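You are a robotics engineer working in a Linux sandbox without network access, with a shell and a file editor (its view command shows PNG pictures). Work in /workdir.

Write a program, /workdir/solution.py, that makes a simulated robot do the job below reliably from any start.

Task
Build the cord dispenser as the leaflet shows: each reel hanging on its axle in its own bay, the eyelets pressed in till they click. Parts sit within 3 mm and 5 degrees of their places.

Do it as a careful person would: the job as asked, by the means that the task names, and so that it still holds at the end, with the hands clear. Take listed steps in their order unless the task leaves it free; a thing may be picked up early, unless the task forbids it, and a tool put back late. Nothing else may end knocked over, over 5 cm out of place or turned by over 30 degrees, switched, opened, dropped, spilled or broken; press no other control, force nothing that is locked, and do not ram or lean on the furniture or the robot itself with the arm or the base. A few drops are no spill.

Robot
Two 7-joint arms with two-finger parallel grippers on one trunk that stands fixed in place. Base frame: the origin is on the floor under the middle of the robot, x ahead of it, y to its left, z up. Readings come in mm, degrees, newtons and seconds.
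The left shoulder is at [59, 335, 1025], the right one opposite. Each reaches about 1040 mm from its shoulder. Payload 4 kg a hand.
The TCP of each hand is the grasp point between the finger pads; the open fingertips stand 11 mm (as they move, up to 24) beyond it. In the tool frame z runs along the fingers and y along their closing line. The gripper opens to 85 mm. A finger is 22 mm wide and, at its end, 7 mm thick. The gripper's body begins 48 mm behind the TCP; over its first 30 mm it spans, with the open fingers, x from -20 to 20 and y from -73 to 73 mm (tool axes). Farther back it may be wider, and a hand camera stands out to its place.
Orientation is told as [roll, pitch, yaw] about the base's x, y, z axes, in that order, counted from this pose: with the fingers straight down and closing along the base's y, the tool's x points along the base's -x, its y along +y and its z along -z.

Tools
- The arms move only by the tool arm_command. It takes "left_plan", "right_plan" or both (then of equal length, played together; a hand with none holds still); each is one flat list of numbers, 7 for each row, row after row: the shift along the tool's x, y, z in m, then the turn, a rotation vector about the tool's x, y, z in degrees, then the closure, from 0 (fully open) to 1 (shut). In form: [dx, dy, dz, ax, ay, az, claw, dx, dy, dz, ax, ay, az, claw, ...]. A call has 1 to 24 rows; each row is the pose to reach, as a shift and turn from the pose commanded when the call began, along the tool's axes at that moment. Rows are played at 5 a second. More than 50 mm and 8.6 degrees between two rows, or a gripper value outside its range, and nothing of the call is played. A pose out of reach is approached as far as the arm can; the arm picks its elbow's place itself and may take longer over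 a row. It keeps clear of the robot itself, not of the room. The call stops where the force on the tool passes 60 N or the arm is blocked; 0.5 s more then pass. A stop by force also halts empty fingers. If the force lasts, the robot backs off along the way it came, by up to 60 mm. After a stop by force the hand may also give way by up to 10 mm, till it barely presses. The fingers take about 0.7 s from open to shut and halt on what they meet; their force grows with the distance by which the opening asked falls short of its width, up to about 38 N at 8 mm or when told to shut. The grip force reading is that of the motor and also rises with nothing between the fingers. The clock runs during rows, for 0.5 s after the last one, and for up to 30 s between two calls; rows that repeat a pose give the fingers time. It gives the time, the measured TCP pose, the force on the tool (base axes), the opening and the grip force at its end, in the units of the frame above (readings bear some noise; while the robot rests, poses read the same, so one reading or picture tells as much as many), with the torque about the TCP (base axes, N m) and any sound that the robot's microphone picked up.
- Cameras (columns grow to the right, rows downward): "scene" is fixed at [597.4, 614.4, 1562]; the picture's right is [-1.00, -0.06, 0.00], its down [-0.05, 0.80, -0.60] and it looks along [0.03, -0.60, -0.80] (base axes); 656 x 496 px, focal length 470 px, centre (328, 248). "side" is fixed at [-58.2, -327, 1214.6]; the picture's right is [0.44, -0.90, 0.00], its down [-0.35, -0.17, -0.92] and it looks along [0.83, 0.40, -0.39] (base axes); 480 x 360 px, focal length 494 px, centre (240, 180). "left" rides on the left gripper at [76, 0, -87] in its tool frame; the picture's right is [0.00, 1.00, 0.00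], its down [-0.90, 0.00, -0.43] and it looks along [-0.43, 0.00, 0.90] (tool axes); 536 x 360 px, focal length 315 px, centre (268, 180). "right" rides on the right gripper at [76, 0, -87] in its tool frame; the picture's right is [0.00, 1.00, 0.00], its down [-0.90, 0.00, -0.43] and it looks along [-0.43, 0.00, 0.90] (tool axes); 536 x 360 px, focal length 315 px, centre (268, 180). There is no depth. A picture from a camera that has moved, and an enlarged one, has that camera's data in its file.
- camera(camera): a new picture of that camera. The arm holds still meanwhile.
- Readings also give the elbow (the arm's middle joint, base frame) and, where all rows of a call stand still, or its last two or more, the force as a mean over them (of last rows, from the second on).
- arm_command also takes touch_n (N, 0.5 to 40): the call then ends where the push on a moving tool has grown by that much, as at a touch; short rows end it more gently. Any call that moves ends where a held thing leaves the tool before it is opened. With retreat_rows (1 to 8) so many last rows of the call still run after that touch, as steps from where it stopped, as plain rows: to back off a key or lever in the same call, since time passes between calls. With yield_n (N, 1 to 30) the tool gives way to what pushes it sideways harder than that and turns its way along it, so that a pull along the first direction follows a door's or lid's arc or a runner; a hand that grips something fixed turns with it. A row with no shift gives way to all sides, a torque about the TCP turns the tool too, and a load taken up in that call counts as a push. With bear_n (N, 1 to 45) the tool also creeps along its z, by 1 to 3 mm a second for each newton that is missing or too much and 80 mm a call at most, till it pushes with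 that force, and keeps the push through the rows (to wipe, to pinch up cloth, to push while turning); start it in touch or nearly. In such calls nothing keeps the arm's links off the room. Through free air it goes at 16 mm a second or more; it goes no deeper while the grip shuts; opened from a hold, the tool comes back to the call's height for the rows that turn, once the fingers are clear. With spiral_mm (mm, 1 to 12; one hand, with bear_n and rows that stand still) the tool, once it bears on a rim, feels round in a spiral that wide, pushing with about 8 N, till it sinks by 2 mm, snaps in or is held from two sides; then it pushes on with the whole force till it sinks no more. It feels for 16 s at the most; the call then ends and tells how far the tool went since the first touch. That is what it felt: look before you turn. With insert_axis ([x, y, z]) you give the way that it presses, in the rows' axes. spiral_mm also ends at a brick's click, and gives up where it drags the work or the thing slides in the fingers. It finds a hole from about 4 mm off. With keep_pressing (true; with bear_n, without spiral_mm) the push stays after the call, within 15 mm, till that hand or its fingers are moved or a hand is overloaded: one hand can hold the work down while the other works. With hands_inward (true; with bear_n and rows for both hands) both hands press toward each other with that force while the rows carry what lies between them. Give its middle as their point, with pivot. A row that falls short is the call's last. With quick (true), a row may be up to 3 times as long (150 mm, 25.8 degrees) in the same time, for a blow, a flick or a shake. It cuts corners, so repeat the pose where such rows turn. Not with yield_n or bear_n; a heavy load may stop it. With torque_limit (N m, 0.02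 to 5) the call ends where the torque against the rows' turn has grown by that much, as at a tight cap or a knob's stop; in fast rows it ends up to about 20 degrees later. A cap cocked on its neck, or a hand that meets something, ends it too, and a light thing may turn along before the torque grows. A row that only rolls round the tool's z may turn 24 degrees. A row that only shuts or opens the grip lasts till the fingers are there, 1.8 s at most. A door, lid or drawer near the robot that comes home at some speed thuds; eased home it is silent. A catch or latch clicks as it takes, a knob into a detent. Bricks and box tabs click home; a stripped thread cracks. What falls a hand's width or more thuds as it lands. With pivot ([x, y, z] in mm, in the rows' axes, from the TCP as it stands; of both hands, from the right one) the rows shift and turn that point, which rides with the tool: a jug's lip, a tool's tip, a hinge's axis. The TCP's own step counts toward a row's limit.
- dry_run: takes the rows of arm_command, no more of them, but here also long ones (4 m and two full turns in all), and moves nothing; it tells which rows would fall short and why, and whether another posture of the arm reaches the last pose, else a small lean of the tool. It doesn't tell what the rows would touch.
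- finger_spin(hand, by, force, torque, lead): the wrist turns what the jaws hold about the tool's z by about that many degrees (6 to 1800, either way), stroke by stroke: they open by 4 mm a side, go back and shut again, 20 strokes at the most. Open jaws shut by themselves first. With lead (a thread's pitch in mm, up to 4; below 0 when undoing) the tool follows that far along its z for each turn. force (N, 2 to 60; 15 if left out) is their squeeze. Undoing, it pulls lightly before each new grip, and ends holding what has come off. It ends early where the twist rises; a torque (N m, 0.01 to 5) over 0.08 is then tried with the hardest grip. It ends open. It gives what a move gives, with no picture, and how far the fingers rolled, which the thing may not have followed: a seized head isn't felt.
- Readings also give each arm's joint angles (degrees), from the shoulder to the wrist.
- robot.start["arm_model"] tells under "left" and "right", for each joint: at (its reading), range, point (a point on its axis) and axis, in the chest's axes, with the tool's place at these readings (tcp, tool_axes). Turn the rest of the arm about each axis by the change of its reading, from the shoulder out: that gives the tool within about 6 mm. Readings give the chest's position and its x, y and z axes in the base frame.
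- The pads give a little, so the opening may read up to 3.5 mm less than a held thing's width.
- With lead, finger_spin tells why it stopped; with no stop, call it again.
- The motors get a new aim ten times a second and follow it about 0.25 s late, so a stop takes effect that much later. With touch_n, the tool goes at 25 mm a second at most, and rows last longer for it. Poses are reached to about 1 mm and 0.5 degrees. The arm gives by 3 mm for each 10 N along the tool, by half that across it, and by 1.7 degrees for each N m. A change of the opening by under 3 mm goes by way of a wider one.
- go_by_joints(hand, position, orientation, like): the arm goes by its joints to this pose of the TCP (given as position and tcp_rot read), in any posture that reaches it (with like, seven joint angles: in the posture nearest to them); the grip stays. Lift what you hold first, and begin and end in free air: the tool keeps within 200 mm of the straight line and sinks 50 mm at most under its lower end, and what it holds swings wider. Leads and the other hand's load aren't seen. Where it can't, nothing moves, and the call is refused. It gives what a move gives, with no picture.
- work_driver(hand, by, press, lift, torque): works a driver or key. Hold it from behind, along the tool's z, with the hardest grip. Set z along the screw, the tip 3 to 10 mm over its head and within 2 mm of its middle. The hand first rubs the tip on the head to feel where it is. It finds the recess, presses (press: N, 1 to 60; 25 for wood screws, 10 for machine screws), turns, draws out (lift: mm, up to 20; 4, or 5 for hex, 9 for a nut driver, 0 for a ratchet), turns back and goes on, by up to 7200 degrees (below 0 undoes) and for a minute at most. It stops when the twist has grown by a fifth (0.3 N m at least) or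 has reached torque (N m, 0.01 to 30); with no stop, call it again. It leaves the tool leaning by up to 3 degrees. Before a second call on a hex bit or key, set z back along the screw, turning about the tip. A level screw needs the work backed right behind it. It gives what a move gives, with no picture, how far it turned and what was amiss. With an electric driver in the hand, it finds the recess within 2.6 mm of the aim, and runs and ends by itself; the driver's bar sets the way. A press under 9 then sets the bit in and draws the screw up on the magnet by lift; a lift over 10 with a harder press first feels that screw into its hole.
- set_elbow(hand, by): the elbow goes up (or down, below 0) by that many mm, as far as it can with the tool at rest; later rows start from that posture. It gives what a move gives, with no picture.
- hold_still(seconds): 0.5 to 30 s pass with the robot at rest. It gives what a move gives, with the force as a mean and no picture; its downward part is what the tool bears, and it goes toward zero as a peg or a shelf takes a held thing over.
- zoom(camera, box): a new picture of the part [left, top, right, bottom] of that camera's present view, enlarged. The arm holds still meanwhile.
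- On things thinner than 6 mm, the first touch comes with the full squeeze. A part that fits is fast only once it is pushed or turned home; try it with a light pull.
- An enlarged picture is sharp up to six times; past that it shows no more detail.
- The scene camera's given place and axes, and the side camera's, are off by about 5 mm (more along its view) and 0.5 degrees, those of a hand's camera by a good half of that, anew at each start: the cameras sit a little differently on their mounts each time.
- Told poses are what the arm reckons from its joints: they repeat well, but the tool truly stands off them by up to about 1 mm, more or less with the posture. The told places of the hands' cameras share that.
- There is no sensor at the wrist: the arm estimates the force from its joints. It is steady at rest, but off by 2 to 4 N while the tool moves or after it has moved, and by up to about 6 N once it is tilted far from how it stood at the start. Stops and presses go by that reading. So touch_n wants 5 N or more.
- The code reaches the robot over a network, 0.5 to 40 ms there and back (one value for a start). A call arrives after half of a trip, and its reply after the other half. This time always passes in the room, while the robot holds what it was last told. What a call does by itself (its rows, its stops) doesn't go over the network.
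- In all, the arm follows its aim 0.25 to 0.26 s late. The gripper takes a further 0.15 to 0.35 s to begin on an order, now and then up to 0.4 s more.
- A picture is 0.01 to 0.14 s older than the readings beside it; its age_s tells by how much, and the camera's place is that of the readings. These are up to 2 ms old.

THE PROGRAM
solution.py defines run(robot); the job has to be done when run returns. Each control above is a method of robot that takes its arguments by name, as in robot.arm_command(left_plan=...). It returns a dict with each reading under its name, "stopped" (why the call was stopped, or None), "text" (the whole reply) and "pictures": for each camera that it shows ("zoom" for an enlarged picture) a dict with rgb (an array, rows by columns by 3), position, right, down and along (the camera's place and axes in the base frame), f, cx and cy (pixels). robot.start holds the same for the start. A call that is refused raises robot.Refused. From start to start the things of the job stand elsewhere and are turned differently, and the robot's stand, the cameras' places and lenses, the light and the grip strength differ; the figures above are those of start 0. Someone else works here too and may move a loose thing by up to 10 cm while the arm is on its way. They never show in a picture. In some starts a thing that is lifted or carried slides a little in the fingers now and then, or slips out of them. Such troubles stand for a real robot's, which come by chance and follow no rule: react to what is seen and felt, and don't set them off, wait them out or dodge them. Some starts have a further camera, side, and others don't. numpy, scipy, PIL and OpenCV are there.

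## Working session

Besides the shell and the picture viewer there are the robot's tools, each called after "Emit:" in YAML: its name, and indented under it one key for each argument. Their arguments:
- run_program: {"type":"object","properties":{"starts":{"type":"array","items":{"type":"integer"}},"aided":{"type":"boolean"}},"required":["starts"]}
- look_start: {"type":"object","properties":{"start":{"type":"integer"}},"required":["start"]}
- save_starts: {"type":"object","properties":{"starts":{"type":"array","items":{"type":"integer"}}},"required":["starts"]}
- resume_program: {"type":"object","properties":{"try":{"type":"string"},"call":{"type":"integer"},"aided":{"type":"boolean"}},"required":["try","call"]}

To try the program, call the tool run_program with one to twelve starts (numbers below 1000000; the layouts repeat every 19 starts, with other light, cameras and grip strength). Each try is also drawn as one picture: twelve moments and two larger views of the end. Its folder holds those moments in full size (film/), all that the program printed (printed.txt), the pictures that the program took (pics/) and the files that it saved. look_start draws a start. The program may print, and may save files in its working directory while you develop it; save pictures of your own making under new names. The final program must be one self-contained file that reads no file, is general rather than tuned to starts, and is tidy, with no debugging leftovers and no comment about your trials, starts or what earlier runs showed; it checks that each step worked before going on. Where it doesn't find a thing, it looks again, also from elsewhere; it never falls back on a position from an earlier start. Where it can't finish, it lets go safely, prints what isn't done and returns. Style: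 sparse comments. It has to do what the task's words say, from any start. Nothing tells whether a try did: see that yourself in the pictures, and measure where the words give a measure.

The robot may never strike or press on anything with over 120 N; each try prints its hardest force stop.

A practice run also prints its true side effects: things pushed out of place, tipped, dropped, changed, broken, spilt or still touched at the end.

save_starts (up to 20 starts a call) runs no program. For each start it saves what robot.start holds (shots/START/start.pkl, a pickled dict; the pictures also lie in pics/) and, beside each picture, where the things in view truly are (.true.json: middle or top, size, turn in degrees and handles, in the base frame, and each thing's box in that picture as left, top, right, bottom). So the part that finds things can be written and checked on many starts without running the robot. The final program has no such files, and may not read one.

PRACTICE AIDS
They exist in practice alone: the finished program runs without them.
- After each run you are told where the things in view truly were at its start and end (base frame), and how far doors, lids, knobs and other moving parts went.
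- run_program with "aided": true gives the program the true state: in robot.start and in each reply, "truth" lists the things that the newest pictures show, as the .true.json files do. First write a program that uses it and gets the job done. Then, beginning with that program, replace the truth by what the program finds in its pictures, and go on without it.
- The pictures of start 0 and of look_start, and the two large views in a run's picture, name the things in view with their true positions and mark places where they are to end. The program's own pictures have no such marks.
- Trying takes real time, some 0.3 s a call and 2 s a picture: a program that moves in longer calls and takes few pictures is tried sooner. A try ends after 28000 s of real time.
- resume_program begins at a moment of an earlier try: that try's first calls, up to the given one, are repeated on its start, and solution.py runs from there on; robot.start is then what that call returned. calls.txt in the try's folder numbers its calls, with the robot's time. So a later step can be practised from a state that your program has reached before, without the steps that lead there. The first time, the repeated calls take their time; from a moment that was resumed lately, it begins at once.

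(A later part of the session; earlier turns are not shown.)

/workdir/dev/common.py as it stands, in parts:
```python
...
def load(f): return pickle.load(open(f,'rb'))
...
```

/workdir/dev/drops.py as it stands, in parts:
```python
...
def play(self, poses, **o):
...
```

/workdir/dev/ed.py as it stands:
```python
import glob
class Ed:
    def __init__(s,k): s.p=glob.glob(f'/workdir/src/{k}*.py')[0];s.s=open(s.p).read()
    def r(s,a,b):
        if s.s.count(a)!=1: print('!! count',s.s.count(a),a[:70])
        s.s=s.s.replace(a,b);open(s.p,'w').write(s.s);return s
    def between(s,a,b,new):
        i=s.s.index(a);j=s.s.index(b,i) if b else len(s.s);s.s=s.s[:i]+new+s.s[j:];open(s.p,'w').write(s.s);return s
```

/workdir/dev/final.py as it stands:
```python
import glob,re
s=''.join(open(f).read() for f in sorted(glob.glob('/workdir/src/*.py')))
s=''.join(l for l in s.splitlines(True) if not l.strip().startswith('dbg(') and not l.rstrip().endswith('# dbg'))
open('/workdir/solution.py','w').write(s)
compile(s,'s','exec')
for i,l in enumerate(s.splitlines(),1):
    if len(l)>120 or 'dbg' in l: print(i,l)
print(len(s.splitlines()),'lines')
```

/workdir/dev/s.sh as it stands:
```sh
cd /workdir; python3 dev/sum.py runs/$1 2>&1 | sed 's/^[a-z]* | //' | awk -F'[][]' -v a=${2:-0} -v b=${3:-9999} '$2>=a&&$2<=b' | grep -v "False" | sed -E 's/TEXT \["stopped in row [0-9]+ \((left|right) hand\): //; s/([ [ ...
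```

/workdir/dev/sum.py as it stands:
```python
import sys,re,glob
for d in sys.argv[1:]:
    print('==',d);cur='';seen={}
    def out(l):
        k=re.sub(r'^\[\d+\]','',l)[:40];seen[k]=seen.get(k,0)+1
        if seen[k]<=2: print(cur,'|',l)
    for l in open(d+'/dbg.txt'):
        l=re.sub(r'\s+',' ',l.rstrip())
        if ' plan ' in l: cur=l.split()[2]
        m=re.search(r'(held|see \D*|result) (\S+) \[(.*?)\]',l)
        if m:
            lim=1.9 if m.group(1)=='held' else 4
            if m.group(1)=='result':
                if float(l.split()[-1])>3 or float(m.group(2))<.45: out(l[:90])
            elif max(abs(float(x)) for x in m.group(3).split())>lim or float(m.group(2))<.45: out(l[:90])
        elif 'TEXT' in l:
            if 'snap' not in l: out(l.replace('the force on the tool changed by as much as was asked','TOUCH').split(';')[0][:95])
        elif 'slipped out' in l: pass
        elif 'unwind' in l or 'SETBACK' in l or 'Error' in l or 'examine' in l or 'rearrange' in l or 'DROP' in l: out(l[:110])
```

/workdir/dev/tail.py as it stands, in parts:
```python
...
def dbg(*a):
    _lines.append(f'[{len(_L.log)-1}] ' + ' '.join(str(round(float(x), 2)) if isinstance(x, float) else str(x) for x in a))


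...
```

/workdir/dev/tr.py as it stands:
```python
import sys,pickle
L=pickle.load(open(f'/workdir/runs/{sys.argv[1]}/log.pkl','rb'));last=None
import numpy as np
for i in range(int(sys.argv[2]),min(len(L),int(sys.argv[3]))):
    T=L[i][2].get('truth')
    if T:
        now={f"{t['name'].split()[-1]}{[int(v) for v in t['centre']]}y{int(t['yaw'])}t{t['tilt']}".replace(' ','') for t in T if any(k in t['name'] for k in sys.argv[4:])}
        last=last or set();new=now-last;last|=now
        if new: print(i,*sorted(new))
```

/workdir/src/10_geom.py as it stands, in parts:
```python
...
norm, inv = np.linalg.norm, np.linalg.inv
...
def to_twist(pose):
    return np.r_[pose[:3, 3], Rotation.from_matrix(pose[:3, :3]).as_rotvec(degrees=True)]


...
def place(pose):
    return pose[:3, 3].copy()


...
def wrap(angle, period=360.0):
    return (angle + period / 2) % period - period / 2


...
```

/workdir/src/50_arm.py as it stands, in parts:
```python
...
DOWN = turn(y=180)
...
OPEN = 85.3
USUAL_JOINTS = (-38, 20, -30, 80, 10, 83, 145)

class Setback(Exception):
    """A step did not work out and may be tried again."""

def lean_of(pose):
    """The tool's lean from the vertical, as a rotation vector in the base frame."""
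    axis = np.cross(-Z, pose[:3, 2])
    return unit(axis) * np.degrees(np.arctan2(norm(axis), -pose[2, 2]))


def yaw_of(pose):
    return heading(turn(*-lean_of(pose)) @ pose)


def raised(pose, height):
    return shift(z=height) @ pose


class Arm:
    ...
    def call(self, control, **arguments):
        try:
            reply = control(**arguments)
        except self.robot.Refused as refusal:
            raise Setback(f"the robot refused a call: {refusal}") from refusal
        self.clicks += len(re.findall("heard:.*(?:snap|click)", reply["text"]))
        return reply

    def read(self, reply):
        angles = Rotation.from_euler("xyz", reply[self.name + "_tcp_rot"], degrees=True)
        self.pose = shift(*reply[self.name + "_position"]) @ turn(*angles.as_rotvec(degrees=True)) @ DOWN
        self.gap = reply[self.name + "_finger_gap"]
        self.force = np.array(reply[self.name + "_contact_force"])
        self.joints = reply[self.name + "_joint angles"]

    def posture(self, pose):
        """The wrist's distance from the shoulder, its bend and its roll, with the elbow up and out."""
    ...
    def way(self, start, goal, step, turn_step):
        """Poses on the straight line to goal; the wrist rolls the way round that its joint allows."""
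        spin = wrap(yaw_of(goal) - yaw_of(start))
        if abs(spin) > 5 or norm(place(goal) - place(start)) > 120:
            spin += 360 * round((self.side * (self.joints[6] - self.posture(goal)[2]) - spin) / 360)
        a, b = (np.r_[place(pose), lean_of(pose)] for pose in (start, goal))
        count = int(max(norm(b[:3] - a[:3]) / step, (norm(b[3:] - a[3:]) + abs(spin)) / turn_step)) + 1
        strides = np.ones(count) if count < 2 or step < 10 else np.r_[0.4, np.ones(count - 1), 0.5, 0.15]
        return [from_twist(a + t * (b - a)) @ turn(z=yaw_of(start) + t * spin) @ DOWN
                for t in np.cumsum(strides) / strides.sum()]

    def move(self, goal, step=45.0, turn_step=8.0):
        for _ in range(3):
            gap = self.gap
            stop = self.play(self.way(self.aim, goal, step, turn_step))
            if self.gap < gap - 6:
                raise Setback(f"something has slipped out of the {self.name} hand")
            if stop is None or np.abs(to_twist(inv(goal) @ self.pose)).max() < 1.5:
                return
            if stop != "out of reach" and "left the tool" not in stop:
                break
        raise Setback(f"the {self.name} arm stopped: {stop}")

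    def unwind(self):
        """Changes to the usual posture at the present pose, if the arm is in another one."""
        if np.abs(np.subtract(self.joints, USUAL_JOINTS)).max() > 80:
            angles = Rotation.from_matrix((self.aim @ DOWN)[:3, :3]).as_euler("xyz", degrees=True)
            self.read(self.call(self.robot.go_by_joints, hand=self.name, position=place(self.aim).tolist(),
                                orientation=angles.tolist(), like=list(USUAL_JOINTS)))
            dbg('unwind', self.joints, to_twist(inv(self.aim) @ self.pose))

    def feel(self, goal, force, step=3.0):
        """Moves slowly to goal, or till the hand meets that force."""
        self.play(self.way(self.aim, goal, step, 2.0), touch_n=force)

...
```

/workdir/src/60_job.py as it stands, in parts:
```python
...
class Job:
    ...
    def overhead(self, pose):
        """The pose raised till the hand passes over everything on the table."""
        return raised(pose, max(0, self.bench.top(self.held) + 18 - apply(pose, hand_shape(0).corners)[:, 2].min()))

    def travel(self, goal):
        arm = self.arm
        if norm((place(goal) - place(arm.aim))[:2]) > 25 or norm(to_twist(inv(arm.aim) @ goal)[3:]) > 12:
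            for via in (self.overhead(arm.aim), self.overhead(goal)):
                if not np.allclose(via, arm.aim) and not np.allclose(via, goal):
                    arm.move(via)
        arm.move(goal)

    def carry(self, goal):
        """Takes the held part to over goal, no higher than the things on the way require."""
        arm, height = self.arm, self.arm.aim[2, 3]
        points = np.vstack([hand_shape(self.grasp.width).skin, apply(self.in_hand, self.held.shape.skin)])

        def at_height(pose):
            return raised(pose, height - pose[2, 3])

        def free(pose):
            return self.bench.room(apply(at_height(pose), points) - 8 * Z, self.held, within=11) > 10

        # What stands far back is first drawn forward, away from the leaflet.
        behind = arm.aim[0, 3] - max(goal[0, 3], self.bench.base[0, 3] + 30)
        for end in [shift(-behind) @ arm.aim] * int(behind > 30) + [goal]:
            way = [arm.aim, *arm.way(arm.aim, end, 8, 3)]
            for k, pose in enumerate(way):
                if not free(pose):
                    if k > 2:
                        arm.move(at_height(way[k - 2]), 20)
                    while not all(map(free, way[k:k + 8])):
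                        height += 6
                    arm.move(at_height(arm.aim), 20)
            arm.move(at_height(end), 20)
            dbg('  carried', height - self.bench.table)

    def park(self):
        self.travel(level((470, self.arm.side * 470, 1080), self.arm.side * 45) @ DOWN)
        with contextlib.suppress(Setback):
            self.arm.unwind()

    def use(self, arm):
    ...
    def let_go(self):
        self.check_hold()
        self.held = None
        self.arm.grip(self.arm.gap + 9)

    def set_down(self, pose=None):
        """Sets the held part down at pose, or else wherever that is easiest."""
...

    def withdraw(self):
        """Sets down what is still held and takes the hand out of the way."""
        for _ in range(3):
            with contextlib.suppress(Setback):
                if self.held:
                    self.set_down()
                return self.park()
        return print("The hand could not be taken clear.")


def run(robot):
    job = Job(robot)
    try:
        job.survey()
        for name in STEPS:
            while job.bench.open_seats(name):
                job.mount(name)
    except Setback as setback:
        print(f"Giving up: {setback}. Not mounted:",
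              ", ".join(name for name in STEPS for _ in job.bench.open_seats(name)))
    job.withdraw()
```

Emit:
run_program:
  starts: [122,123,124,125,126,127,128,130,131,132,133,134]
  aided: true

```text
start 122: the program ran to its end; ended at 1388 s after 767 calls; force stops 0; side effects: none; picture: runs/018_start122/film.png
truly, at the start (base frame, mm): dispenser base middle [767.0, 32.0, 750.0], turned -65.0 degrees; side cheek middle [611.0, 225.0, 775.0], turned -94.0 degrees; side cheek middle [598.0, 294.0, 775.0], turned -92.0 degrees; side cheek middle [770.0, 221.0, 775.0], turned -92.0 degrees; side cheek middle [743.0, 291.0, 775.0], turned -91.0 degrees; steel axle middle [614.0, -268.0, 761.0], turned -177.0 degrees; red reel middle [718.0, -181.0, 776.0], turned 179.0 degrees; steel axle middle [669.0, -265.0, 761.0], turned -177.0 degrees; yellow reel middle [803.0, -182.0, 776.0], turned 179.0 degrees; steel axle middle [724.0, -262.0, 761.0], turned -177.0 degrees; blue reel middle [633.0, -179.0, 776.0], turned 179.0 degrees; guide rail middle [522.0, 58.0, 759.0], turned -89.0 degrees; tie rail middle [576.0, 59.0, 757.0], turned -89.0 degrees; cord eyelet middle [627.0, 344.0, 755.0], turned -64.0 degrees; cord eyelet middle [672.0, 365.0, 755.0], turned -64.0 degrees; cord eyelet middle [717.0, 387.0, 755.0], turned -64.0 degrees
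truly, at the end (base frame, mm): dispenser base middle [768.0, 32.0, 750.0], turned -64.0 degrees; side cheek middle [813.0, -63.0, 783.0], turned -65.0 degrees; side cheek middle [753.0, 64.0, 783.0], turned -64.0 degrees; side cheek middle [783.0, 1.0, 783.0], turned -64.0 degrees; side cheek middle [723.0, 127.0, 783.0], turned -64.0 degrees; steel axle middle [798.0, -30.0, 804.0], turned -155.0 degrees; red reel middle [738.0, 96.0, 803.0], turned -155.0 degrees; yellow reel middle [769.0, 32.0, 803.0], turned -155.0 degrees; steel axle middle [738.0, 96.0, 804.0], turned -155.0 degrees; blue reel middle [799.0, -31.0, 803.0], turned -155.0 degrees; guide rail middle [727.0, 13.0, 785.0], turned -65.0 degrees; tie rail middle [808.0, 52.0, 783.0], turned -65.0 degrees; cord eyelet middle [757.0, -51.0, 793.0], turned -83.0 degrees; cord eyelet middle [727.0, 13.0, 793.0], turned -98.0 degrees; cord eyelet middle [697.0, 76.0, 793.0], turned 61.0 degrees; eyelet block middle [672.0, 365.0, 747.0], turned -64.0 degrees

start 123: the program ran to its end; ended at 437 s after 217 calls; force stops 0; side effects: cd cheek3 is still touched; picture: runs/018_start123/film.png
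truly, at the start (base frame, mm): dispenser base middle [764.0, 49.0, 750.0], turned -86.0 degrees; side cheek middle [586.0, 200.0, 775.0], turned -101.0 degrees; side cheek middle [609.0, 271.0, 775.0], turned -101.0 degrees; side cheek middle [783.0, 225.0, 775.0], turned -85.0 degrees; side cheek middle [782.0, 290.0, 775.0], turned -91.0 degrees; steel axle middle [604.0, -270.0, 761.0], turned 180.0 degrees; red reel middle [625.0, -159.0, 776.0], turned 171.0 degrees; steel axle middle [659.0, -270.0, 761.0], turned 180.0 degrees; yellow reel middle [709.0, -171.0, 776.0], turned 171.0 degrees; steel axle middle [714.0, -270.0, 761.0], turned 180.0 degrees; blue reel middle [541.0, -146.0, 776.0], turned 171.0 degrees; guide rail middle [560.0, 36.0, 759.0], turned -88.0 degrees; tie rail middle [614.0, 39.0, 757.0], turned -88.0 degrees; cord eyelet middle [665.0, 336.0, 755.0], turned -81.0 degrees; cord eyelet middle [714.0, 344.0, 755.0], turned -81.0 degrees; cord eyelet middle [764.0, 351.0, 755.0], turned -81.0 degrees
truly, at the end (base frame, mm): dispenser base middle [764.0, 49.0, 750.0], turned -86.0 degrees; side cheek middle [767.0, 14.0, 783.0], turned -86.0 degrees; side cheek middle [771.0, -56.0, 783.0], turned -86.0 degrees; side cheek middle [571.0, 240.0, 749.0], turned -180.0 degrees; side cheek middle [778.0, 215.0, 830.0], turned 55.0 degrees; steel axle middle [604.0, -270.0, 761.0], turned 180.0 degrees; red reel middle [625.0, -159.0, 776.0], turned 171.0 degrees; steel axle middle [659.0, -270.0, 761.0], turned 180.0 degrees; yellow reel middle [709.0, -171.0, 776.0], turned 171.0 degrees; steel axle middle [714.0, -270.0, 761.0], turned 180.0 degrees; blue reel middle [541.0, -146.0, 776.0], turned 171.0 degrees; guide rail middle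 [560.0, 36.0, 759.0], turned -88.0 degrees; tie rail middle [614.0, 38.0, 757.0], turned -88.0 degrees; cord eyelet middle [665.0, 336.0, 755.0], turned -81.0 degrees; cord eyelet middle [714.0, 344.0, 755.0], turned -81.0 degrees; cord eyelet middle [764.0, 351.0, 755.0], turned -81.0 degrees
Giving up: the left arm stopped: out of reach. Not mounted: cheek, cheek, tie rail, guide rail, eyelet, eyelet, eyelet, red reel, yellow reel, blue reel
The hand could not be taken clear.

start 124: the program ran to its end; ended at 764 s after 544 calls; force stops 0; side effects: none; picture: runs/018_start124/film.png
truly, at the start (base frame, mm): dispenser base middle [761.0, 32.0, 750.0], turned -107.0 degrees; side cheek middle [569.0, 164.0, 775.0], turned -85.0 degrees; side cheek middle [622.0, 215.0, 775.0], turned -84.0 degrees; side cheek middle [764.0, 232.0, 775.0], turned -89.0 degrees; side cheek middle [753.0, 286.0, 775.0], turned -83.0 degrees; steel axle middle [658.0, -305.0, 761.0], turned -172.0 degrees; red reel middle [690.0, -171.0, 776.0], turned 175.0 degrees; steel axle middle [713.0, -297.0, 761.0], turned -172.0 degrees; yellow reel middle [775.0, -178.0, 776.0], turned 175.0 degrees; steel axle middle [767.0, -289.0, 761.0], turned -172.0 degrees; blue reel middle [605.0, -164.0, 776.0], turned 175.0 degrees; guide rail middle [558.0, 13.0, 759.0], turned -91.0 degrees; tie rail middle [612.0, 12.0, 757.0], turned -91.0 degrees; cord eyelet middle [583.0, 375.0, 755.0], turned -96.0 degrees; cord eyelet middle [632.0, 369.0, 755.0], turned -96.0 degrees; cord eyelet middle [682.0, 364.0, 755.0], turned -96.0 degrees
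truly, at the end (base frame, mm): dispenser base middle [761.0, 32.0, 750.0], turned -107.0 degrees; side cheek middle [731.0, -69.0, 783.0], turned -107.0 degrees; side cheek middle [751.0, -2.0, 783.0], turned -107.0 degrees; side cheek middle [771.0, 65.0, 783.0], turned -107.0 degrees; side cheek middle [791.0, 132.0, 783.0], turned -106.0 degrees; steel axle middle [741.0, -35.0, 804.0], turned 163.0 degrees; red reel middle [781.0, 98.0, 803.0], turned 164.0 degrees; steel axle middle [782.0, 97.0, 804.0], turned 163.0 degrees; yellow reel middle [762.0, 32.0, 803.0], turned 163.0 degrees; steel axle middle [762.0, 32.0, 804.0], turned 163.0 degrees; blue reel middle [741.0, -35.0, 803.0], turned 163.0 degrees; guide rail middle [717.0, 44.0, 785.0], turned -107.0 degrees; tie rail middle [805.0, 19.0, 783.0], turned -107.0 degrees; cord eyelet middle [697.0, -23.0, 793.0], turned -110.0 degrees; cord eyelet middle [717.0, 44.0, 793.0], turned -101.0 degrees; cord eyelet middle [738.0, 111.0, 793.0], turned -113.0 degrees

start 125: the program ran to its end; ended at 1535 s after 966 calls; force stops 0; side effects: none; picture: runs/018_start125/film.png
truly, at the start (base frame, mm): dispenser base middle [708.0, 50.0, 750.0], turned -90.0 degrees; side cheek middle [597.0, 224.0, 775.0], turned -84.0 degrees; side cheek middle [588.0, 276.0, 775.0], turned -93.0 degrees; side cheek middle [804.0, 216.0, 775.0], turned -92.0 degrees; side cheek middle [817.0, 273.0, 775.0], turned -113.0 degrees; steel axle middle [636.0, -286.0, 761.0], turned -153.0 degrees; red reel middle [725.0, -145.0, 776.0], turned -179.0 degrees; steel axle middle [686.0, -261.0, 761.0], turned -153.0 degrees; yellow reel middle [810.0, -143.0, 776.0], turned -179.0 degrees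; steel axle middle [735.0, -237.0, 761.0], turned -153.0 degrees; blue reel middle [640.0, -147.0, 776.0], turned -179.0 degrees; guide rail middle [534.0, 29.0, 759.0], turned -91.0 degrees; tie rail middle [588.0, 29.0, 757.0], turned -91.0 degrees; cord eyelet middle [666.0, 362.0, 755.0], turned -74.0 degrees; cord eyelet middle [714.0, 376.0, 755.0], turned -74.0 degrees; cord eyelet middle [762.0, 390.0, 755.0], turned -74.0 degrees
truly, at the end (base frame, mm): dispenser base middle [700.0, 51.0, 750.0], turned -93.0 degrees; side cheek middle [697.0, 16.0, 783.0], turned -93.0 degrees; side cheek middle [693.0, -53.0, 783.0], turned -93.0 degrees; side cheek middle [706.0, 156.0, 783.0], turned -93.0 degrees; side cheek middle [702.0, 86.0, 783.0], turned -93.0 degrees; steel axle middle [682.0, -260.0, 765.0], turned -150.0 degrees; red reel middle [704.0, 120.0, 803.0], turned -4.0 degrees; steel axle middle [704.0, 121.0, 804.0], turned 176.0 degrees; yellow reel middle [806.0, -126.0, 772.0], turned 158.0 degrees; steel axle middle [807.0, -153.0, 774.0], turned 4.0 degrees; blue reel middle [640.0, -146.0, 776.0], turned -179.0 degrees; guide rail middle [655.0, 54.0, 785.0], turned -94.0 degrees; tie rail middle [744.0, 49.0, 783.0], turned -94.0 degrees; cord eyelet middle [659.0, 124.0, 793.0], turned -97.0 degrees; cord eyelet middle [651.0, -16.0, 793.0], turned -90.0 degrees; cord eyelet middle [655.0, 54.0, 793.0], turned -97.0 degrees
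Giving up: too long. Not mounted: yellow reel, blue reel

start 126: the program ran to its end; ended at 626 s after 458 calls; force stops 0; side effects: none; picture: runs/018_start126/film.png
truly, at the start (base frame, mm): dispenser base middle [735.0, 36.0, 750.0], turned -89.0 degrees; side cheek middle [568.0, 214.0, 775.0], turned -100.0 degrees; side cheek middle [572.0, 276.0, 775.0], turned -81.0 degrees; side cheek middle [699.0, 223.0, 775.0], turned -94.0 degrees; side cheek middle [888.0, 253.0, 775.0], turned -79.0 degrees; steel axle middle [671.0, -317.0, 761.0], turned -163.0 degrees; red reel middle [681.0, -166.0, 776.0], turned 172.0 degrees; steel axle middle [724.0, -301.0, 761.0], turned -163.0 degrees; yellow reel middle [765.0, -178.0, 776.0], turned 172.0 degrees; steel axle middle [776.0, -285.0, 761.0], turned -163.0 degrees; blue reel middle [597.0, -153.0, 776.0], turned 172.0 degrees; guide rail middle [527.0, 32.0, 759.0], turned -91.0 degrees; tie rail middle [581.0, 31.0, 757.0], turned -91.0 degrees; cord eyelet middle [615.0, 403.0, 755.0], turned -121.0 degrees; cord eyelet middle [658.0, 377.0, 755.0], turned -121.0 degrees; cord eyelet middle [701.0, 352.0, 755.0], turned -121.0 degrees
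truly, at the end (base frame, mm): dispenser base middle [735.0, 36.0, 750.0], turned -89.0 degrees; side cheek middle [737.0, -69.0, 783.0], turned -89.0 degrees; side cheek middle [735.0, 71.0, 783.0], turned -89.0 degrees; side cheek middle [736.0, 1.0, 783.0], turned -89.0 degrees; side cheek middle [734.0, 141.0, 783.0], turned -89.0 degrees; steel axle middle [735.0, 36.0, 804.0], turned -179.0 degrees; red reel middle [734.0, 106.0, 803.0], turned -179.0 degrees; steel axle middle [734.0, 107.0, 804.0], turned -179.0 degrees; yellow reel middle [735.0, 36.0, 803.0], turned -179.0 degrees; steel axle middle [736.0, -34.0, 804.0], turned 1.0 degrees; blue reel middle [735.0, -34.0, 803.0], turned -179.0 degrees; guide rail middle [690.0, 35.0, 785.0], turned -89.0 degrees; tie rail middle [781.0, 37.0, 783.0], turned -89.0 degrees; cord eyelet middle [691.0, -35.0, 793.0], turned -134.0 degrees; cord eyelet middle [689.0, 105.0, 793.0], turned -146.0 degrees; cord eyelet middle [690.0, 35.0, 793.0], turned -134.0 degrees

start 127: the program ran to its end; ended at 641 s after 447 calls; force stops 0; side effects: none; picture: runs/018_start127/film.png
truly, at the start (base frame, mm): dispenser base middle [763.0, 15.0, 750.0], turned -88.0 degrees; side cheek middle [593.0, 188.0, 775.0], turned -84.0 degrees; side cheek middle [561.0, 248.0, 775.0], turned -101.0 degrees; side cheek middle [722.0, 180.0, 775.0], turned -92.0 degrees; side cheek middle [698.0, 258.0, 775.0], turned -117.0 degrees; steel axle middle [652.0, -303.0, 761.0], turned 175.0 degrees; red reel middle [669.0, -182.0, 776.0], turned 176.0 degrees; steel axle middle [707.0, -308.0, 761.0], turned 175.0 degrees; yellow reel middle [754.0, -187.0, 776.0], turned 176.0 degrees; steel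 axle middle [762.0, -312.0, 761.0], turned 175.0 degrees; blue reel middle [584.0, -176.0, 776.0], turned 176.0 degrees; guide rail middle [533.0, 21.0, 759.0], turned -91.0 degrees; tie rail middle [587.0, 20.0, 757.0], turned -91.0 degrees; cord eyelet middle [625.0, 337.0, 755.0], turned -89.0 degrees; cord eyelet middle [675.0, 338.0, 755.0], turned -89.0 degrees; cord eyelet middle [725.0, 339.0, 755.0], turned -89.0 degrees
truly, at the end (base frame, mm): dispenser base middle [764.0, 15.0, 750.0], turned -88.0 degrees; side cheek middle [768.0, -89.0, 783.0], turned -88.0 degrees; side cheek middle [763.0, 50.0, 783.0], turned -88.0 degrees; side cheek middle [765.0, -19.0, 783.0], turned -88.0 degrees; side cheek middle [760.0, 120.0, 783.0], turned 92.0 degrees; steel axle middle [766.0, -54.0, 804.0], turned -178.0 degrees; red reel middle [762.0, 85.0, 803.0], turned -178.0 degrees; steel axle middle [762.0, 86.0, 804.0], turned -178.0 degrees; yellow reel middle [764.0, 16.0, 803.0], turned 2.0 degrees; steel axle middle [764.0, 15.0, 804.0], turned -178.0 degrees; blue reel middle [766.0, -54.0, 803.0], turned -178.0 degrees; guide rail middle [719.0, 14.0, 785.0], turned -88.0 degrees; tie rail middle [808.0, 17.0, 783.0], turned -88.0 degrees; cord eyelet middle [716.0, 84.0, 793.0], turned -93.0 degrees; cord eyelet middle [721.0, -56.0, 793.0], turned -112.0 degrees; cord eyelet middle [719.0, 14.0, 793.0], turned -129.0 degrees

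start 128: the program ran to its end; ended at 1011 s after 591 calls; force stops 0; side effects: none; picture: runs/018_start128/film.png
truly, at the start (base frame, mm): dispenser base middle [748.0, 26.0, 750.0], turned -92.0 degrees; side cheek middle [579.0, 231.0, 775.0], turned -91.0 degrees; side cheek middle [580.0, 285.0, 775.0], turned -105.0 degrees; side cheek middle [762.0, 202.0, 775.0], turned -83.0 degrees; side cheek middle [719.0, 279.0, 775.0], turned -85.0 degrees; steel axle middle [544.0, -276.0, 761.0], turned 163.0 degrees; red reel middle [631.0, -155.0, 776.0], turned 178.0 degrees; steel axle middle [596.0, -292.0, 761.0], turned 163.0 degrees; yellow reel middle [716.0, -158.0, 776.0], turned 178.0 degrees; steel axle middle [649.0, -307.0, 761.0], turned 163.0 degrees; blue reel middle [546.0, -153.0, 776.0], turned 178.0 degrees; guide rail middle [553.0, 22.0, 759.0], turned -87.0 degrees; tie rail middle [607.0, 25.0, 757.0], turned -87.0 degrees; cord eyelet middle [695.0, 390.0, 755.0], turned -92.0 degrees; cord eyelet middle [745.0, 388.0, 755.0], turned -92.0 degrees; cord eyelet middle [795.0, 386.0, 755.0], turned -92.0 degrees
truly, at the end (base frame, mm): dispenser base middle [748.0, 26.0, 750.0], turned -92.0 degrees; side cheek middle [744.0, -79.0, 783.0], turned 89.0 degrees; side cheek middle [748.0, 61.0, 783.0], turned -91.0 degrees; side cheek middle [751.0, 131.0, 783.0], turned 88.0 degrees; side cheek middle [746.0, -9.0, 783.0], turned -91.0 degrees; steel axle middle [746.0, -45.0, 804.0], turned 179.0 degrees; red reel middle [750.0, 95.0, 803.0], turned 178.0 degrees; steel axle middle [748.0, 26.0, 804.0], turned 179.0 degrees; yellow reel middle [748.0, 26.0, 803.0], turned 179.0 degrees; steel axle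 middle [750.0, 96.0, 804.0], turned 178.0 degrees; blue reel middle [746.0, -44.0, 803.0], turned 179.0 degrees; guide rail middle [703.0, 26.0, 785.0], turned -92.0 degrees; tie rail middle [792.0, 25.0, 783.0], turned -92.0 degrees; cord eyelet middle [700.0, -44.0, 793.0], turned -134.0 degrees; cord eyelet middle [703.0, 26.0, 793.0], turned -133.0 degrees; cord eyelet middle [705.0, 96.0, 793.0], turned -113.0 degrees

start 130: the program ran to its end; ended at 800 s after 529 calls; force stops 0; side effects: none; picture: runs/018_start130/film.png
truly, at the start (base frame, mm): dispenser base middle [732.0, 32.0, 750.0], turned -88.0 degrees; side cheek middle [593.0, 228.0, 775.0], turned -90.0 degrees; side cheek middle [610.0, 285.0, 775.0], turned -93.0 degrees; side cheek middle [727.0, 192.0, 775.0], turned -87.0 degrees; side cheek middle [825.0, 279.0, 775.0], turned -120.0 degrees; steel axle middle [628.0, -291.0, 761.0], turned 171.0 degrees; red reel middle [712.0, -165.0, 776.0], turned -173.0 degrees; steel axle middle [683.0, -300.0, 761.0], turned 171.0 degrees; yellow reel middle [796.0, -155.0, 776.0], turned -173.0 degrees; steel axle middle [737.0, -309.0, 761.0], turned 171.0 degrees; blue reel middle [628.0, -175.0, 776.0], turned -173.0 degrees; guide rail middle [568.0, 41.0, 759.0], turned -87.0 degrees; tie rail middle [622.0, 44.0, 757.0], turned -87.0 degrees; cord eyelet middle [586.0, 335.0, 755.0], turned -80.0 degrees; cord eyelet middle [635.0, 344.0, 755.0], turned -80.0 degrees; cord eyelet middle [685.0, 353.0, 755.0], turned -80.0 degrees
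truly, at the end (base frame, mm): dispenser base middle [734.0, 32.0, 750.0], turned -88.0 degrees; side cheek middle [738.0, -73.0, 783.0], turned -88.0 degrees; side cheek middle [735.0, -3.0, 783.0], turned -88.0 degrees; side cheek middle [733.0, 67.0, 783.0], turned -88.0 degrees; side cheek middle [730.0, 137.0, 783.0], turned -87.0 degrees; steel axle middle [737.0, -37.0, 804.0], turned -178.0 degrees; red reel middle [730.0, 102.0, 803.0], turned -178.0 degrees; steel axle middle [734.0, 32.0, 804.0], turned -178.0 degrees; yellow reel middle [734.0, 32.0, 803.0], turned -178.0 degrees; steel axle middle [730.0, 102.0, 804.0], turned 2.0 degrees; blue reel middle [737.0, -38.0, 803.0], turned -178.0 degrees; guide rail middle [688.0, 30.0, 785.0], turned -88.0 degrees; tie rail middle [778.0, 34.0, 783.0], turned -88.0 degrees; cord eyelet middle [686.0, 100.0, 793.0], turned -179.0 degrees; cord eyelet middle [688.0, 30.0, 793.0], turned -139.0 degrees; cord eyelet middle [691.0, -40.0, 793.0], turned -113.0 degrees

start 131: the program ran to its end; ended at 662 s after 454 calls; force stops 0; side effects: none; picture: runs/018_start131/film.png
truly, at the start (base frame, mm): dispenser base middle [735.0, 35.0, 750.0], turned -81.0 degrees; side cheek middle [583.0, 229.0, 775.0], turned -86.0 degrees; side cheek middle [598.0, 272.0, 775.0], turned -90.0 degrees; side cheek middle [758.0, 218.0, 775.0], turned -96.0 degrees; side cheek middle [746.0, 269.0, 775.0], turned -84.0 degrees; steel axle middle [575.0, -313.0, 761.0], turned -154.0 degrees; red reel middle [642.0, -179.0, 776.0], turned 179.0 degrees; steel axle middle [624.0, -289.0, 761.0], turned -154.0 degrees; yellow reel middle [727.0, -181.0, 776.0], turned 179.0 degrees; steel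 axle middle [674.0, -265.0, 761.0], turned -154.0 degrees; blue reel middle [557.0, -177.0, 776.0], turned 179.0 degrees; guide rail middle [525.0, -1.0, 759.0], turned -90.0 degrees; tie rail middle [579.0, -1.0, 757.0], turned -90.0 degrees; cord eyelet middle [721.0, 331.0, 755.0], turned -76.0 degrees; cord eyelet middle [769.0, 343.0, 755.0], turned -76.0 degrees; cord eyelet middle [817.0, 355.0, 755.0], turned -76.0 degrees
truly, at the end (base frame, mm): dispenser base middle [735.0, 35.0, 750.0], turned -81.0 degrees; side cheek middle [752.0, -68.0, 783.0], turned -80.0 degrees; side cheek middle [730.0, 70.0, 783.0], turned -80.0 degrees; side cheek middle [718.0, 139.0, 783.0], turned -81.0 degrees; side cheek middle [741.0, 1.0, 783.0], turned -81.0 degrees; steel axle middle [747.0, -34.0, 804.0], turned 9.0 degrees; red reel middle [723.0, 104.0, 803.0], turned -171.0 degrees; yellow reel middle [735.0, 36.0, 803.0], turned -171.0 degrees; blue reel middle [747.0, -33.0, 803.0], turned -171.0 degrees; guide rail middle [690.0, 28.0, 785.0], turned -81.0 degrees; tie rail middle [779.0, 43.0, 783.0], turned -80.0 degrees; cord eyelet middle [702.0, -41.0, 793.0], turned -116.0 degrees; cord eyelet middle [690.0, 28.0, 793.0], turned -107.0 degrees; cord eyelet middle [679.0, 97.0, 793.0], turned -112.0 degrees; axle rest middle [623.0, -289.0, 750.0], turned -64.0 degrees

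start 132: the program ran to its end; ended at 727 s after 458 calls; force stops 0; side effects: cd eyelet0 is still touched; picture: runs/018_start132/film.png
truly, at the start (base frame, mm): dispenser base middle [750.0, 25.0, 750.0], turned -102.0 degrees; side cheek middle [618.0, 210.0, 775.0], turned -87.0 degrees; side cheek middle [625.0, 262.0, 775.0], turned -93.0 degrees; side cheek middle [778.0, 217.0, 775.0], turned -88.0 degrees; side cheek middle [767.0, 264.0, 775.0], turned -85.0 degrees; steel axle middle [578.0, -302.0, 761.0], turned -175.0 degrees; red reel middle [686.0, -177.0, 776.0], turned -174.0 degrees; steel axle middle [632.0, -297.0, 761.0], turned -175.0 degrees; yellow reel middle [771.0, -168.0, 776.0], turned -174.0 degrees; steel axle middle [687.0, -293.0, 761.0], turned -175.0 degrees; blue reel middle [602.0, -186.0, 776.0], turned -174.0 degrees; guide rail middle [558.0, 22.0, 759.0], turned -92.0 degrees; tie rail middle [612.0, 20.0, 757.0], turned -92.0 degrees; cord eyelet middle [578.0, 333.0, 755.0], turned -82.0 degrees; cord eyelet middle [628.0, 340.0, 755.0], turned -82.0 degrees; cord eyelet middle [677.0, 347.0, 755.0], turned -82.0 degrees
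truly, at the end (base frame, mm): dispenser base middle [751.0, 25.0, 750.0], turned -102.0 degrees; side cheek middle [728.0, -77.0, 783.0], turned -102.0 degrees; side cheek middle [774.0, 128.0, 783.0], turned -102.0 degrees; side cheek middle [759.0, 59.0, 783.0], turned -102.0 degrees; side cheek middle [744.0, -9.0, 783.0], turned -102.0 degrees; steel axle middle [578.0, -302.0, 761.0], turned -175.0 degrees; red reel middle [686.0, -177.0, 776.0], turned -174.0 degrees; steel axle middle [632.0, -297.0, 761.0], turned -175.0 degrees; yellow reel middle [771.0, -168.0, 776.0], turned -174.0 degrees; steel axle middle [687.0, -293.0, 761.0], turned -175.0 degrees; blue reel middle [602.0, -186.0, 776.0], turned -174.0 degrees; guide rail middle [707.0, 34.0, 785.0], turned -103.0 degrees; tie rail middle [795.0, 15.0, 783.0], turned -103.0 degrees; cord eyelet middle [645.0, 92.0, 808.0], turned 69.0 degrees; cord eyelet middle [691.0, -34.0, 793.0], turned -96.0 degrees; cord eyelet middle [707.0, 34.0, 793.0], turned -107.0 degrees
Giving up: the left arm stopped: out of reach. Not mounted: eyelet, red reel, yellow reel, blue reel
The hand could not be taken clear.

start 133: the program ran to its end; ended at 629 s after 403 calls; force stops 0; side effects: cd red on the floor; cd axle2 on the floor; picture: runs/018_start133/film.png
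truly, at the start (base frame, mm): dispenser base middle [717.0, 20.0, 750.0], turned -87.0 degrees; side cheek middle [617.0, 215.0, 775.0], turned -102.0 degrees; side cheek middle [611.0, 274.0, 775.0], turned -87.0 degrees; side cheek middle [861.0, 216.0, 775.0], turned -83.0 degrees; side cheek middle [864.0, 268.0, 775.0], turned -96.0 degrees; steel axle middle [623.0, -275.0, 761.0], turned -176.0 degrees; red reel middle [638.0, -178.0, 776.0], turned -177.0 degrees; steel axle middle [678.0, -271.0, 761.0], turned -176.0 degrees; yellow reel middle [722.0, -173.0, 776.0], turned -177.0 degrees; steel axle middle [733.0, -267.0, 761.0], turned -176.0 degrees; blue reel middle [553.0, -183.0, 776.0], turned -177.0 degrees; guide rail middle [528.0, 57.0, 759.0], turned -94.0 degrees; tie rail middle [582.0, 53.0, 757.0], turned -94.0 degrees; cord eyelet middle [649.0, 411.0, 755.0], turned -115.0 degrees; cord eyelet middle [695.0, 391.0, 755.0], turned -115.0 degrees; cord eyelet middle [740.0, 370.0, 755.0], turned -115.0 degrees
truly, at the end (base frame, mm): dispenser base middle [717.0, 20.0, 750.0], turned -87.0 degrees; side cheek middle [715.0, 55.0, 783.0], turned -87.0 degrees; side cheek middle [719.0, -15.0, 783.0], turned -87.0 degrees; side cheek middle [723.0, -85.0, 783.0], turned -87.0 degrees; side cheek middle [711.0, 125.0, 783.0], turned -87.0 degrees; steel axle middle [623.0, -275.0, 761.0], turned -176.0 degrees; red reel middle [134.0, 305.0, 28.0], turned 122.0 degrees; steel axle middle [678.0, -271.0, 761.0], turned -176.0 degrees; yellow reel middle [722.0, -173.0, 776.0], turned -177.0 degrees; steel axle middle [274.0, -90.0, 5.0], turned 165.0 degrees; blue reel middle [553.0, -183.0, 776.0], turned -177.0 degrees; guide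 rail middle [672.0, 18.0, 785.0], turned -86.0 degrees; tie rail middle [762.0, 23.0, 783.0], turned -87.0 degrees; cord eyelet middle [677.0, -52.0, 793.0], turned -135.0 degrees; cord eyelet middle [672.0, 18.0, 793.0], turned -143.0 degrees; cord eyelet middle [668.0, 88.0, 793.0], turned -144.0 degrees
Giving up: no red reel is to be found. Not mounted: red reel, yellow reel, blue reel

start 134: the program ran to its end; ended at 1567 s after 939 calls; force stops 0; side effects: none; picture: runs/018_start134/film.png
truly, at the start (base frame, mm): dispenser base middle [757.0, 37.0, 750.0], turned -98.0 degrees; side cheek middle [598.0, 184.0, 775.0], turned -70.0 degrees; side cheek middle [578.0, 269.0, 775.0], turned -91.0 degrees; side cheek middle [737.0, 216.0, 775.0], turned -98.0 degrees; side cheek middle [770.0, 281.0, 775.0], turned -96.0 degrees; steel axle middle [677.0, -274.0, 761.0], turned 169.0 degrees; red reel middle [680.0, -179.0, 776.0], turned -177.0 degrees; steel axle middle [731.0, -285.0, 761.0], turned 169.0 degrees; yellow reel middle [765.0, -174.0, 776.0], turned -177.0 degrees; steel axle middle [785.0, -296.0, 761.0], turned 169.0 degrees; blue reel middle [595.0, -184.0, 776.0], turned -177.0 degrees; guide rail middle [545.0, 21.0, 759.0], turned -98.0 degrees; tie rail middle [599.0, 13.0, 757.0], turned -98.0 degrees; cord eyelet middle [665.0, 377.0, 755.0], turned -79.0 degrees; cord eyelet middle [714.0, 386.0, 755.0], turned -79.0 degrees; cord eyelet middle [764.0, 395.0, 755.0], turned -79.0 degrees
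truly, at the end (base frame, mm): dispenser base middle [755.0, 7.0, 750.0], turned -98.0 degrees; side cheek middle [740.0, -97.0, 783.0], turned -98.0 degrees; side cheek middle [750.0, -27.0, 783.0], turned -98.0 degrees; side cheek middle [760.0, 42.0, 783.0], turned -98.0 degrees; side cheek middle [770.0, 111.0, 783.0], turned -98.0 degrees; steel axle middle [765.0, 77.0, 804.0], turned -8.0 degrees; red reel middle [764.0, 77.0, 803.0], turned -8.0 degrees; steel axle middle [745.0, -61.0, 804.0], turned 172.0 degrees; yellow reel middle [755.0, 8.0, 803.0], turned 172.0 degrees; steel axle middle [755.0, 8.0, 804.0], turned 172.0 degrees; blue reel middle [744.0, -62.0, 803.0], turned 172.0 degrees; guide rail middle [710.0, 14.0, 785.0], turned -98.0 degrees; tie rail middle [799.0, 1.0, 783.0], turned -98.0 degrees; cord eyelet middle [720.0, 83.0, 793.0], turned -101.0 degrees; cord eyelet middle [710.0, 14.0, 793.0], turned -94.0 degrees; cord eyelet middle [700.0, -56.0, 793.0], turned -115.0 degrees
```

```bash
cd /workdir; for s in 122 123 124 125 126 127 128 130 131 132 133 134; do echo "== $s: $(grep DROP runs/018_start$s/dbg.txt | sed -E 's/DROP //; s/\[ *[0-9]+\..*//' | tr '\n' ' ' | cut -c1-220) | slips $(grep -c 'slipped out of the fingers' runs/018_start$s/dbg.txt)"; done; for s in 123 132; do echo == $s; grep -m1 -B7 -A1 "out of reach" runs/018_start$s/dbg.txt | cut -c1-330; done
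```

```text
== 122: [153] tie rail  [380] moved base [390] eyelet   | slips 2
== 123: [28] cheek   | slips 1
== 124: [400] yellow reel  [446] moved blue reel  | slips 1
== 125: [100] moved cheek [376] yellow reel   | slips 1
== 126:  | slips 0
== 127:  | slips 0
== 128: [43] cheek  [115] cheek  [175] moved base [263] guide rail  [370] moved base  | slips 3
== 130: [136] tie rail  [208] eyelet  [280] eyelet   | slips 3
== 131: [54] cheek  [382] axle   | slips 2
== 132: [153] tie rail  [225] eyelet  [325] eyelet  [383] eyelet  [409] eyelet   | slips 5
== 133: [288] red reel   | slips 1
== 134: [65] cheek  [324] red reel   | slips 4
== 123
[160]   held 0.58 [-0.05 -1.09 -0.41 -0.74  0.11  0.21] gap 46.4
[170]  candidate 0.5 [607.46 239.6  749.95  69.44 -68.95 -69.2 ]
[176]  examine cheek 0.63 [606.67 239.83 751.5   70.71 -70.84 -68.3 ] True
[176]  plan cheek None inf None
[176]  rearrange cheek left 16.9 [ 781.65  224.91  740.     -0.      0.   -174.47] [-44.88  -3.24   0.  ] [-44.79  -4.34   0.  ]
[180]   see cheek 0.64 [-0.01  0.11  0.69 -0.06 -0.64 -0.04] [780.92 181.1  748.89] 0.92
[182]   gap 44.4 [ 1.2  1.2 -0.3] [ 0.52 -0.1   0.8  -0.11  0.16 -0.23]
[191] TEXT ['left hand out of reach, approached as far as the arm can: row 5 (row 5: joint 7 at its end (1 is at the shoulder); short by 0.0 mm and 6.0 degrees)']
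[192] TEXT ['left hand out of reach, approached as far as the arm can: row 2 (row 2: joint 7 at its end (1 is at the shoulder); short by 2.0 mm and 9.0 degrees)']
== 132
[409] SETBACK the eyelet has slipped out of the fingers
[413]  candidate 0.5 [ 676.32   67.51  751.01 -180.     -0.     -0.03]
[422]  examine eyelet 0.66 [676.35  66.81 751.   178.39 -24.05   0.  ] True
[422]  plan eyelet None inf None
[422]  rearrange eyelet left 33.99 [645.61 142.61 752.    90.73 -52.38  90.73] [-11.92 -43.39   0.  ] [-38.97 -22.5    0.  ]
[426]   see eyelet 0.64 [ 2.11  0.18  0.06 -0.    0.01  0.  ] [674.37  67.54 750.94] 0.96
[428]   gap 18.0 [ 0.1 -1.6  1.3] [ 0.26 -0.32 -0.3   0.04 -0.09  0.04]
[432] TEXT ['left hand out of reach, approached as far as the arm can: row 4 (row 4: joint 5, 7 at its end (1 is at the shoulder); short by 3.0 mm and 5.0 degrees)']
[433] TEXT ['left hand out of reach, approached as far as the arm can: row 2 (row 2: joint 5, 7 at its end (1 is at the shoulder); short by 5.0 mm and 8.0 degrees)']
```

```bash
cd /workdir && cat > dev/jt.py <<'E'
exec(open('/workdir/dev/common.py').read())
L=load(f'runs/{sys.argv[1]}/log.pkl')
class R: start=L[0][2]
for p in R.start['pictures'].values(): p['rgb']=cv2.imdecode(p['rgb'],1)
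a=Arm(R,sys.argv[4])
for i in range(int(sys.argv[2]),int(sys.argv[3])):
    if 'left_position' in L[i][2]:
        a.read(L[i][2]);print(i,place(a.pose).round(),lean_of(a.pose).round(),round(yaw_of(a.pose)),np.round(a.joints).astype(int),np.round(a.posture(a.pose)).astype(int))
E
python3 dev/jt.py 018_start123 182 195 left 2>&1 | tail -13;python3 dev/jt.py 018_start132 428 437 left 2>&1 | tail; sh dev/s.sh 018_start123 28 176 | head -30
```

```text
182 [775. 248. 764.] [-45.  -4.   0.] 95 [ -9  80  11  30 124 -82 -69] [710  74 100]
183 [775. 248. 777.] [-45.  -4.   0.] 95 [ -8  79  12  31 124 -83 -69] [709  75  99]
184 [775. 248. 808.] [-45.  -4.   0.] 95 [ -8  77  12  31 123 -85 -71] [709  77  97]
185 [776. 248. 809.] [-45.  -4.   0.] 113 [ -8  77  14  31 122 -85 -88] [709  76  79]
186 [776. 247. 820.] [-45.  -4.   0.] 113 [ -8  76  14  31 122 -86 -89] [709  77  79]
187 [777. 246. 820.] [-45.  -4.   0.] 142 [  -8   76   14   31  121  -86 -119] [710  77  49]
188 [777. 245. 838.] [-45.  -4.   0.] 142 [  -8   75   15   30  121  -87 -120] [711  79  48]
189 [778. 244. 838.] [-45.  -4.   0.] 172 [  -7   75   18   31  118  -88 -149] [710  78  18]
190 [777. 244. 849.] [-45.  -4.   0.] 172 [  -7   74   18   30  119  -88 -150] [710  79  18]
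191 [778. 243. 850.] [-45.  -4.   0.] -161 [  -3   75   34   31  104  -92 -176] [711  79  -9]
192 [776. 243. 850.] [-45.  -5.   0.] -160 [   0   76   48   33   91  -96 -175] [707  77 -10]
193 [776. 242. 852.] [-45.  -5.   0.] -159 [   0   76   49   33   90  -97 -176] [707  77 -11]
194 [775. 242. 850.] [-45.  -5.   0.] -158 [   1   75   49   36   90  -96 -175] [703  75 -12]
428 [663.  71. 765.] [-12. -43.   0.] -15 [ 24  53  -4 108 157  27  15] [445  44  57]
429 [662.  71. 779.] [-12. -43.   0.] -15 [ 25  51  -3 108 156  25  16] [444  43  59]
430 [662.  71. 804.] [-12. -43.   0.] -15 [ 26  48  -2 108 154  22  17] [443  42  62]
431 [649. 120. 804.] [-28. -31.   0.] -147 [-14  53 -35 107 172   8 154] [ 442   12 -168]
432 [646. 128. 804.] [-30. -29.   0.] -169 [-17  54 -38 106 176   4 174] [ 448    8 -138]
433 [646. 126. 806.] [-30. -28.   0.] -170 [-16  53 -37 105 176   3 174] [ 450    8 -128]
434 [646. 125. 806.] [-29. -29.   0.] -171 [-15  52 -36 106 176   4 174] [ 449    8 -127]
435 [645. 123. 808.] [-28. -29.   0.] -172 [-13  51 -34 105 176   3 174] [ 450   10 -119]
436 [644. 122. 808.] [-28. -28.   0.] -173 [-13  51 -33 105 176   2 174] [ 451   10 -115]
[28] DROP cheek [777 129 832]
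[43] examine cheek 0.63 [ 781 239 749 9.72 -122 -122] True
[47] see cheek 0.19 [ 0.96 1.25 -0.02 0. 0. 0.53] [782 226 739] 0.76
[47] ! the cheek is not where it was
[57] examine cheek 0.47 [ 780 191 749 8.91 -100 -141] True
[76] TOUCH
[102] rearrange cheek left 13 [585 199 740 -0. -0. -10] [-44 -7.09 0. ] [44 -8.49 0. ]
[116] held 0.19 [-0.19 2.08 1.4 -2.73 0.12 0.13] gap 42
[116] held 0.23 [ -0.84 -5.53 0.21 -18 0.19 0.95] gap 42
[125] see cheek 0.24 [ 1.44 7.39 0.02 0.09 0.03 -1.43] [588 206 740] 0.9
[125] ! the cheek is not where it was
[135] examine cheek 0.61 [591 227 749 89 -9.71 -9.71] True
[135] rearrange cheek left 10 [608 271 740 0. -0. -11] [-35 -6.31 0. ] [34 -6.99 0. ]
[139] see cheek 0.13 [ 1.68 0.17 -6.47 -0.01 0.91 -0.12] [782 185 747] 0.9
[149] examine cheek 0.53 [ 780 180 749 4.51 -125 -125] True
[149] rearrange cheek left 26 [605 239 749 69 -69 -69] [ 0. 0. -0.] [ 0. -0. 0.]
[176] examine cheek 0.63 [606 239 751 70 -70 -68 ] True
[176] rearrange cheek left 16 [ 781 224 740 -0. 0. -174] [-44 -3.24 0. ] [-44 -4.34 0. ]
```

```bash
cd /workdir && python3 - <<'E' 2>&1 | tail
exec(open('dev/ed.py').read())
e=Ed(50)
e.r('''def lean_of(pose):''','''class OutOfReach(Setback):
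    """The arm does not get there from its present posture."""


def lean_of(pose):''')
e.r('''            spin += 360 * round((self.side * (self.joints[6] - self.posture(goal)[2]) - spin) / 360)
''','''            roll = wrap(self.posture(goal)[2] + 180 * (self.joints[5] < 0))
            spin += 360 * round((self.side * (self.joints[6] - roll) - spin) / 360)
''')
e.r('''        raise Setback(f"the {self.name} arm stopped: {stop}")''','''        raise (OutOfReach if stop == "out of reach" else Setback)(f"the {self.name} arm stopped: {stop}")''')
e.between('''    def unwind(self):''','''    def feel(''','''    def swing(self, goal):
        """Goes to goal by the joints, ending in the usual posture."""
        angles = Rotation.from_matrix((goal @ DOWN)[:3, :3]).as_euler("xyz", degrees=True)
        self.read(self.call(self.robot.go_by_joints, hand=self.name, position=place(goal).tolist(),
                            orientation=angles.tolist(), like=[*USUAL_JOINTS, float(self.posture(goal)[2])]))
        self.aim = goal
        dbg('unwind', self.joints, to_twist(inv(self.aim) @ self.pose))

''')
e.r('(-38, 20, -30, 80, 10, 83, 145)','(-38, 20, -30, 80, 10, 83)')
e=Ed(60)
e.between('''    def travel(self''','''        arm, height = self.arm, self.arm.aim[2, 3]''','''    def detour(self, goal):
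        """Where a joint's end bars the straight way, gets to above goal by the joints, high over the table."""
        arm, lift = self.arm, 70 + (self.held.kind.size.max() / 2 if self.held else 0)
        start, end = (raised(self.overhead(raised(pose, -lift)), lift) for pose in (arm.aim, goal))
        for _ in range(5):
            if not arm.play(arm.way(arm.aim, raised(arm.aim, start[2, 3] - arm.aim[2, 3]), 20, 8)):
                return arm.swing(end)
        raise Setback(f"the {arm.name} arm is stuck")

    def travel(self, goal):
        arm = self.arm
        far = norm((place(goal) - place(arm.aim))[:2]) > 25 or norm(to_twist(inv(arm.aim) @ goal)[3:]) > 12
        try:
            for via in (self.overhead(arm.aim), self.overhead(goal)) if far else ():
                if not np.allclose(via, arm.aim) and not np.allclose(via, goal):
                    arm.move(via)
            arm.move(goal)
        except OutOfReach:
            self.detour(goal)
            arm.move(goal)

    def carry(self, goal):
        try:
            self.skim(goal)
        except OutOfReach:
            self.detour(goal)

    def skim(self, goal):
        """Takes the held part to over goal, no higher than the things on the way require."""
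''')
e.r('''        with contextlib.suppress(Setback):
            self.arm.unwind()
''','''        if np.abs(np.subtract(self.arm.joints[:6], USUAL_JOINTS)).max() > 80:
            with contextlib.suppress(Setback):
                self.arm.swing(self.arm.aim)
''')
e.between('''    def withdraw(self):''','''def run(robot)''','''    def withdraw(self):
        """Sets down what is still held, if need be straight below, and takes the hand out of the way."""
        for attempt in range(4):
            with contextlib.suppress(Setback):
                if self.held and attempt < 2:
                    self.set_down()
                elif self.held:
                    self.arm.feel(raised(self.arm.aim, self.bench.table - self.arm.aim[2, 3]), 6, 5)
                    self.let_go()
                return self.park()
        return print("The hand could not be taken clear.")


''')
E
python3 dev/final.py; sh dev/s.sh 018_start125 376 760 | grep -v "held\|see " | cut -c1-84 | head -42; grep "tuck" runs/018_start125/dbg.txt | tr '\n' ' '; timeout 100 python3 dev/tr.py 018_start125 1 960 base | tr '\n' ' '
```

```text
1771 lines
[376] DROP yellow reel [722 -19 867]
[388] examine yellow reel 0.85 [822 -78 768 -0. -0. 132] True
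[388] rearrange yellow reel left 12 [ 810 -143 776 0. -0. -178] [-29 -26 0. ] [ 0.88
[425] ! the yellow reel has no axle in it
[449] examine axle 0.19 [834 -83 793 0. 0. 170] True
[500] ! the yellow reel is not where it was
[524] examine yellow reel 0.88 [ 804 -122 776 -0. -0. 13] True
[567] TOUCH
[568] ! the axle cannot be reached by the fingers
[581] examine axle 0.63 [ 731 -232 761 -0. -0. 27] True
[630] ! the yellow reel is not where it was
[640] TOUCH
[655] examine yellow reel 0.83 [ 804 -122 773 -0. -0. 14] True
[724] examine yellow reel 0.88 [ 804 -122 776 -0. -0. 14] True
[737] examine axle 0.08 [ 700 -279 765 42 22 53] True
[355]   tuck -1.94 [413]   tuck 27.2 1 base[708,50,750]y-90t0 625 base[708,50,750]y-91t0 626 base[706,50,750]y-91t0 628 base[704,49,750]y-92t0 630 base[703,50,750]y-93t0 631 base[700,51,750]y-93t0 
```

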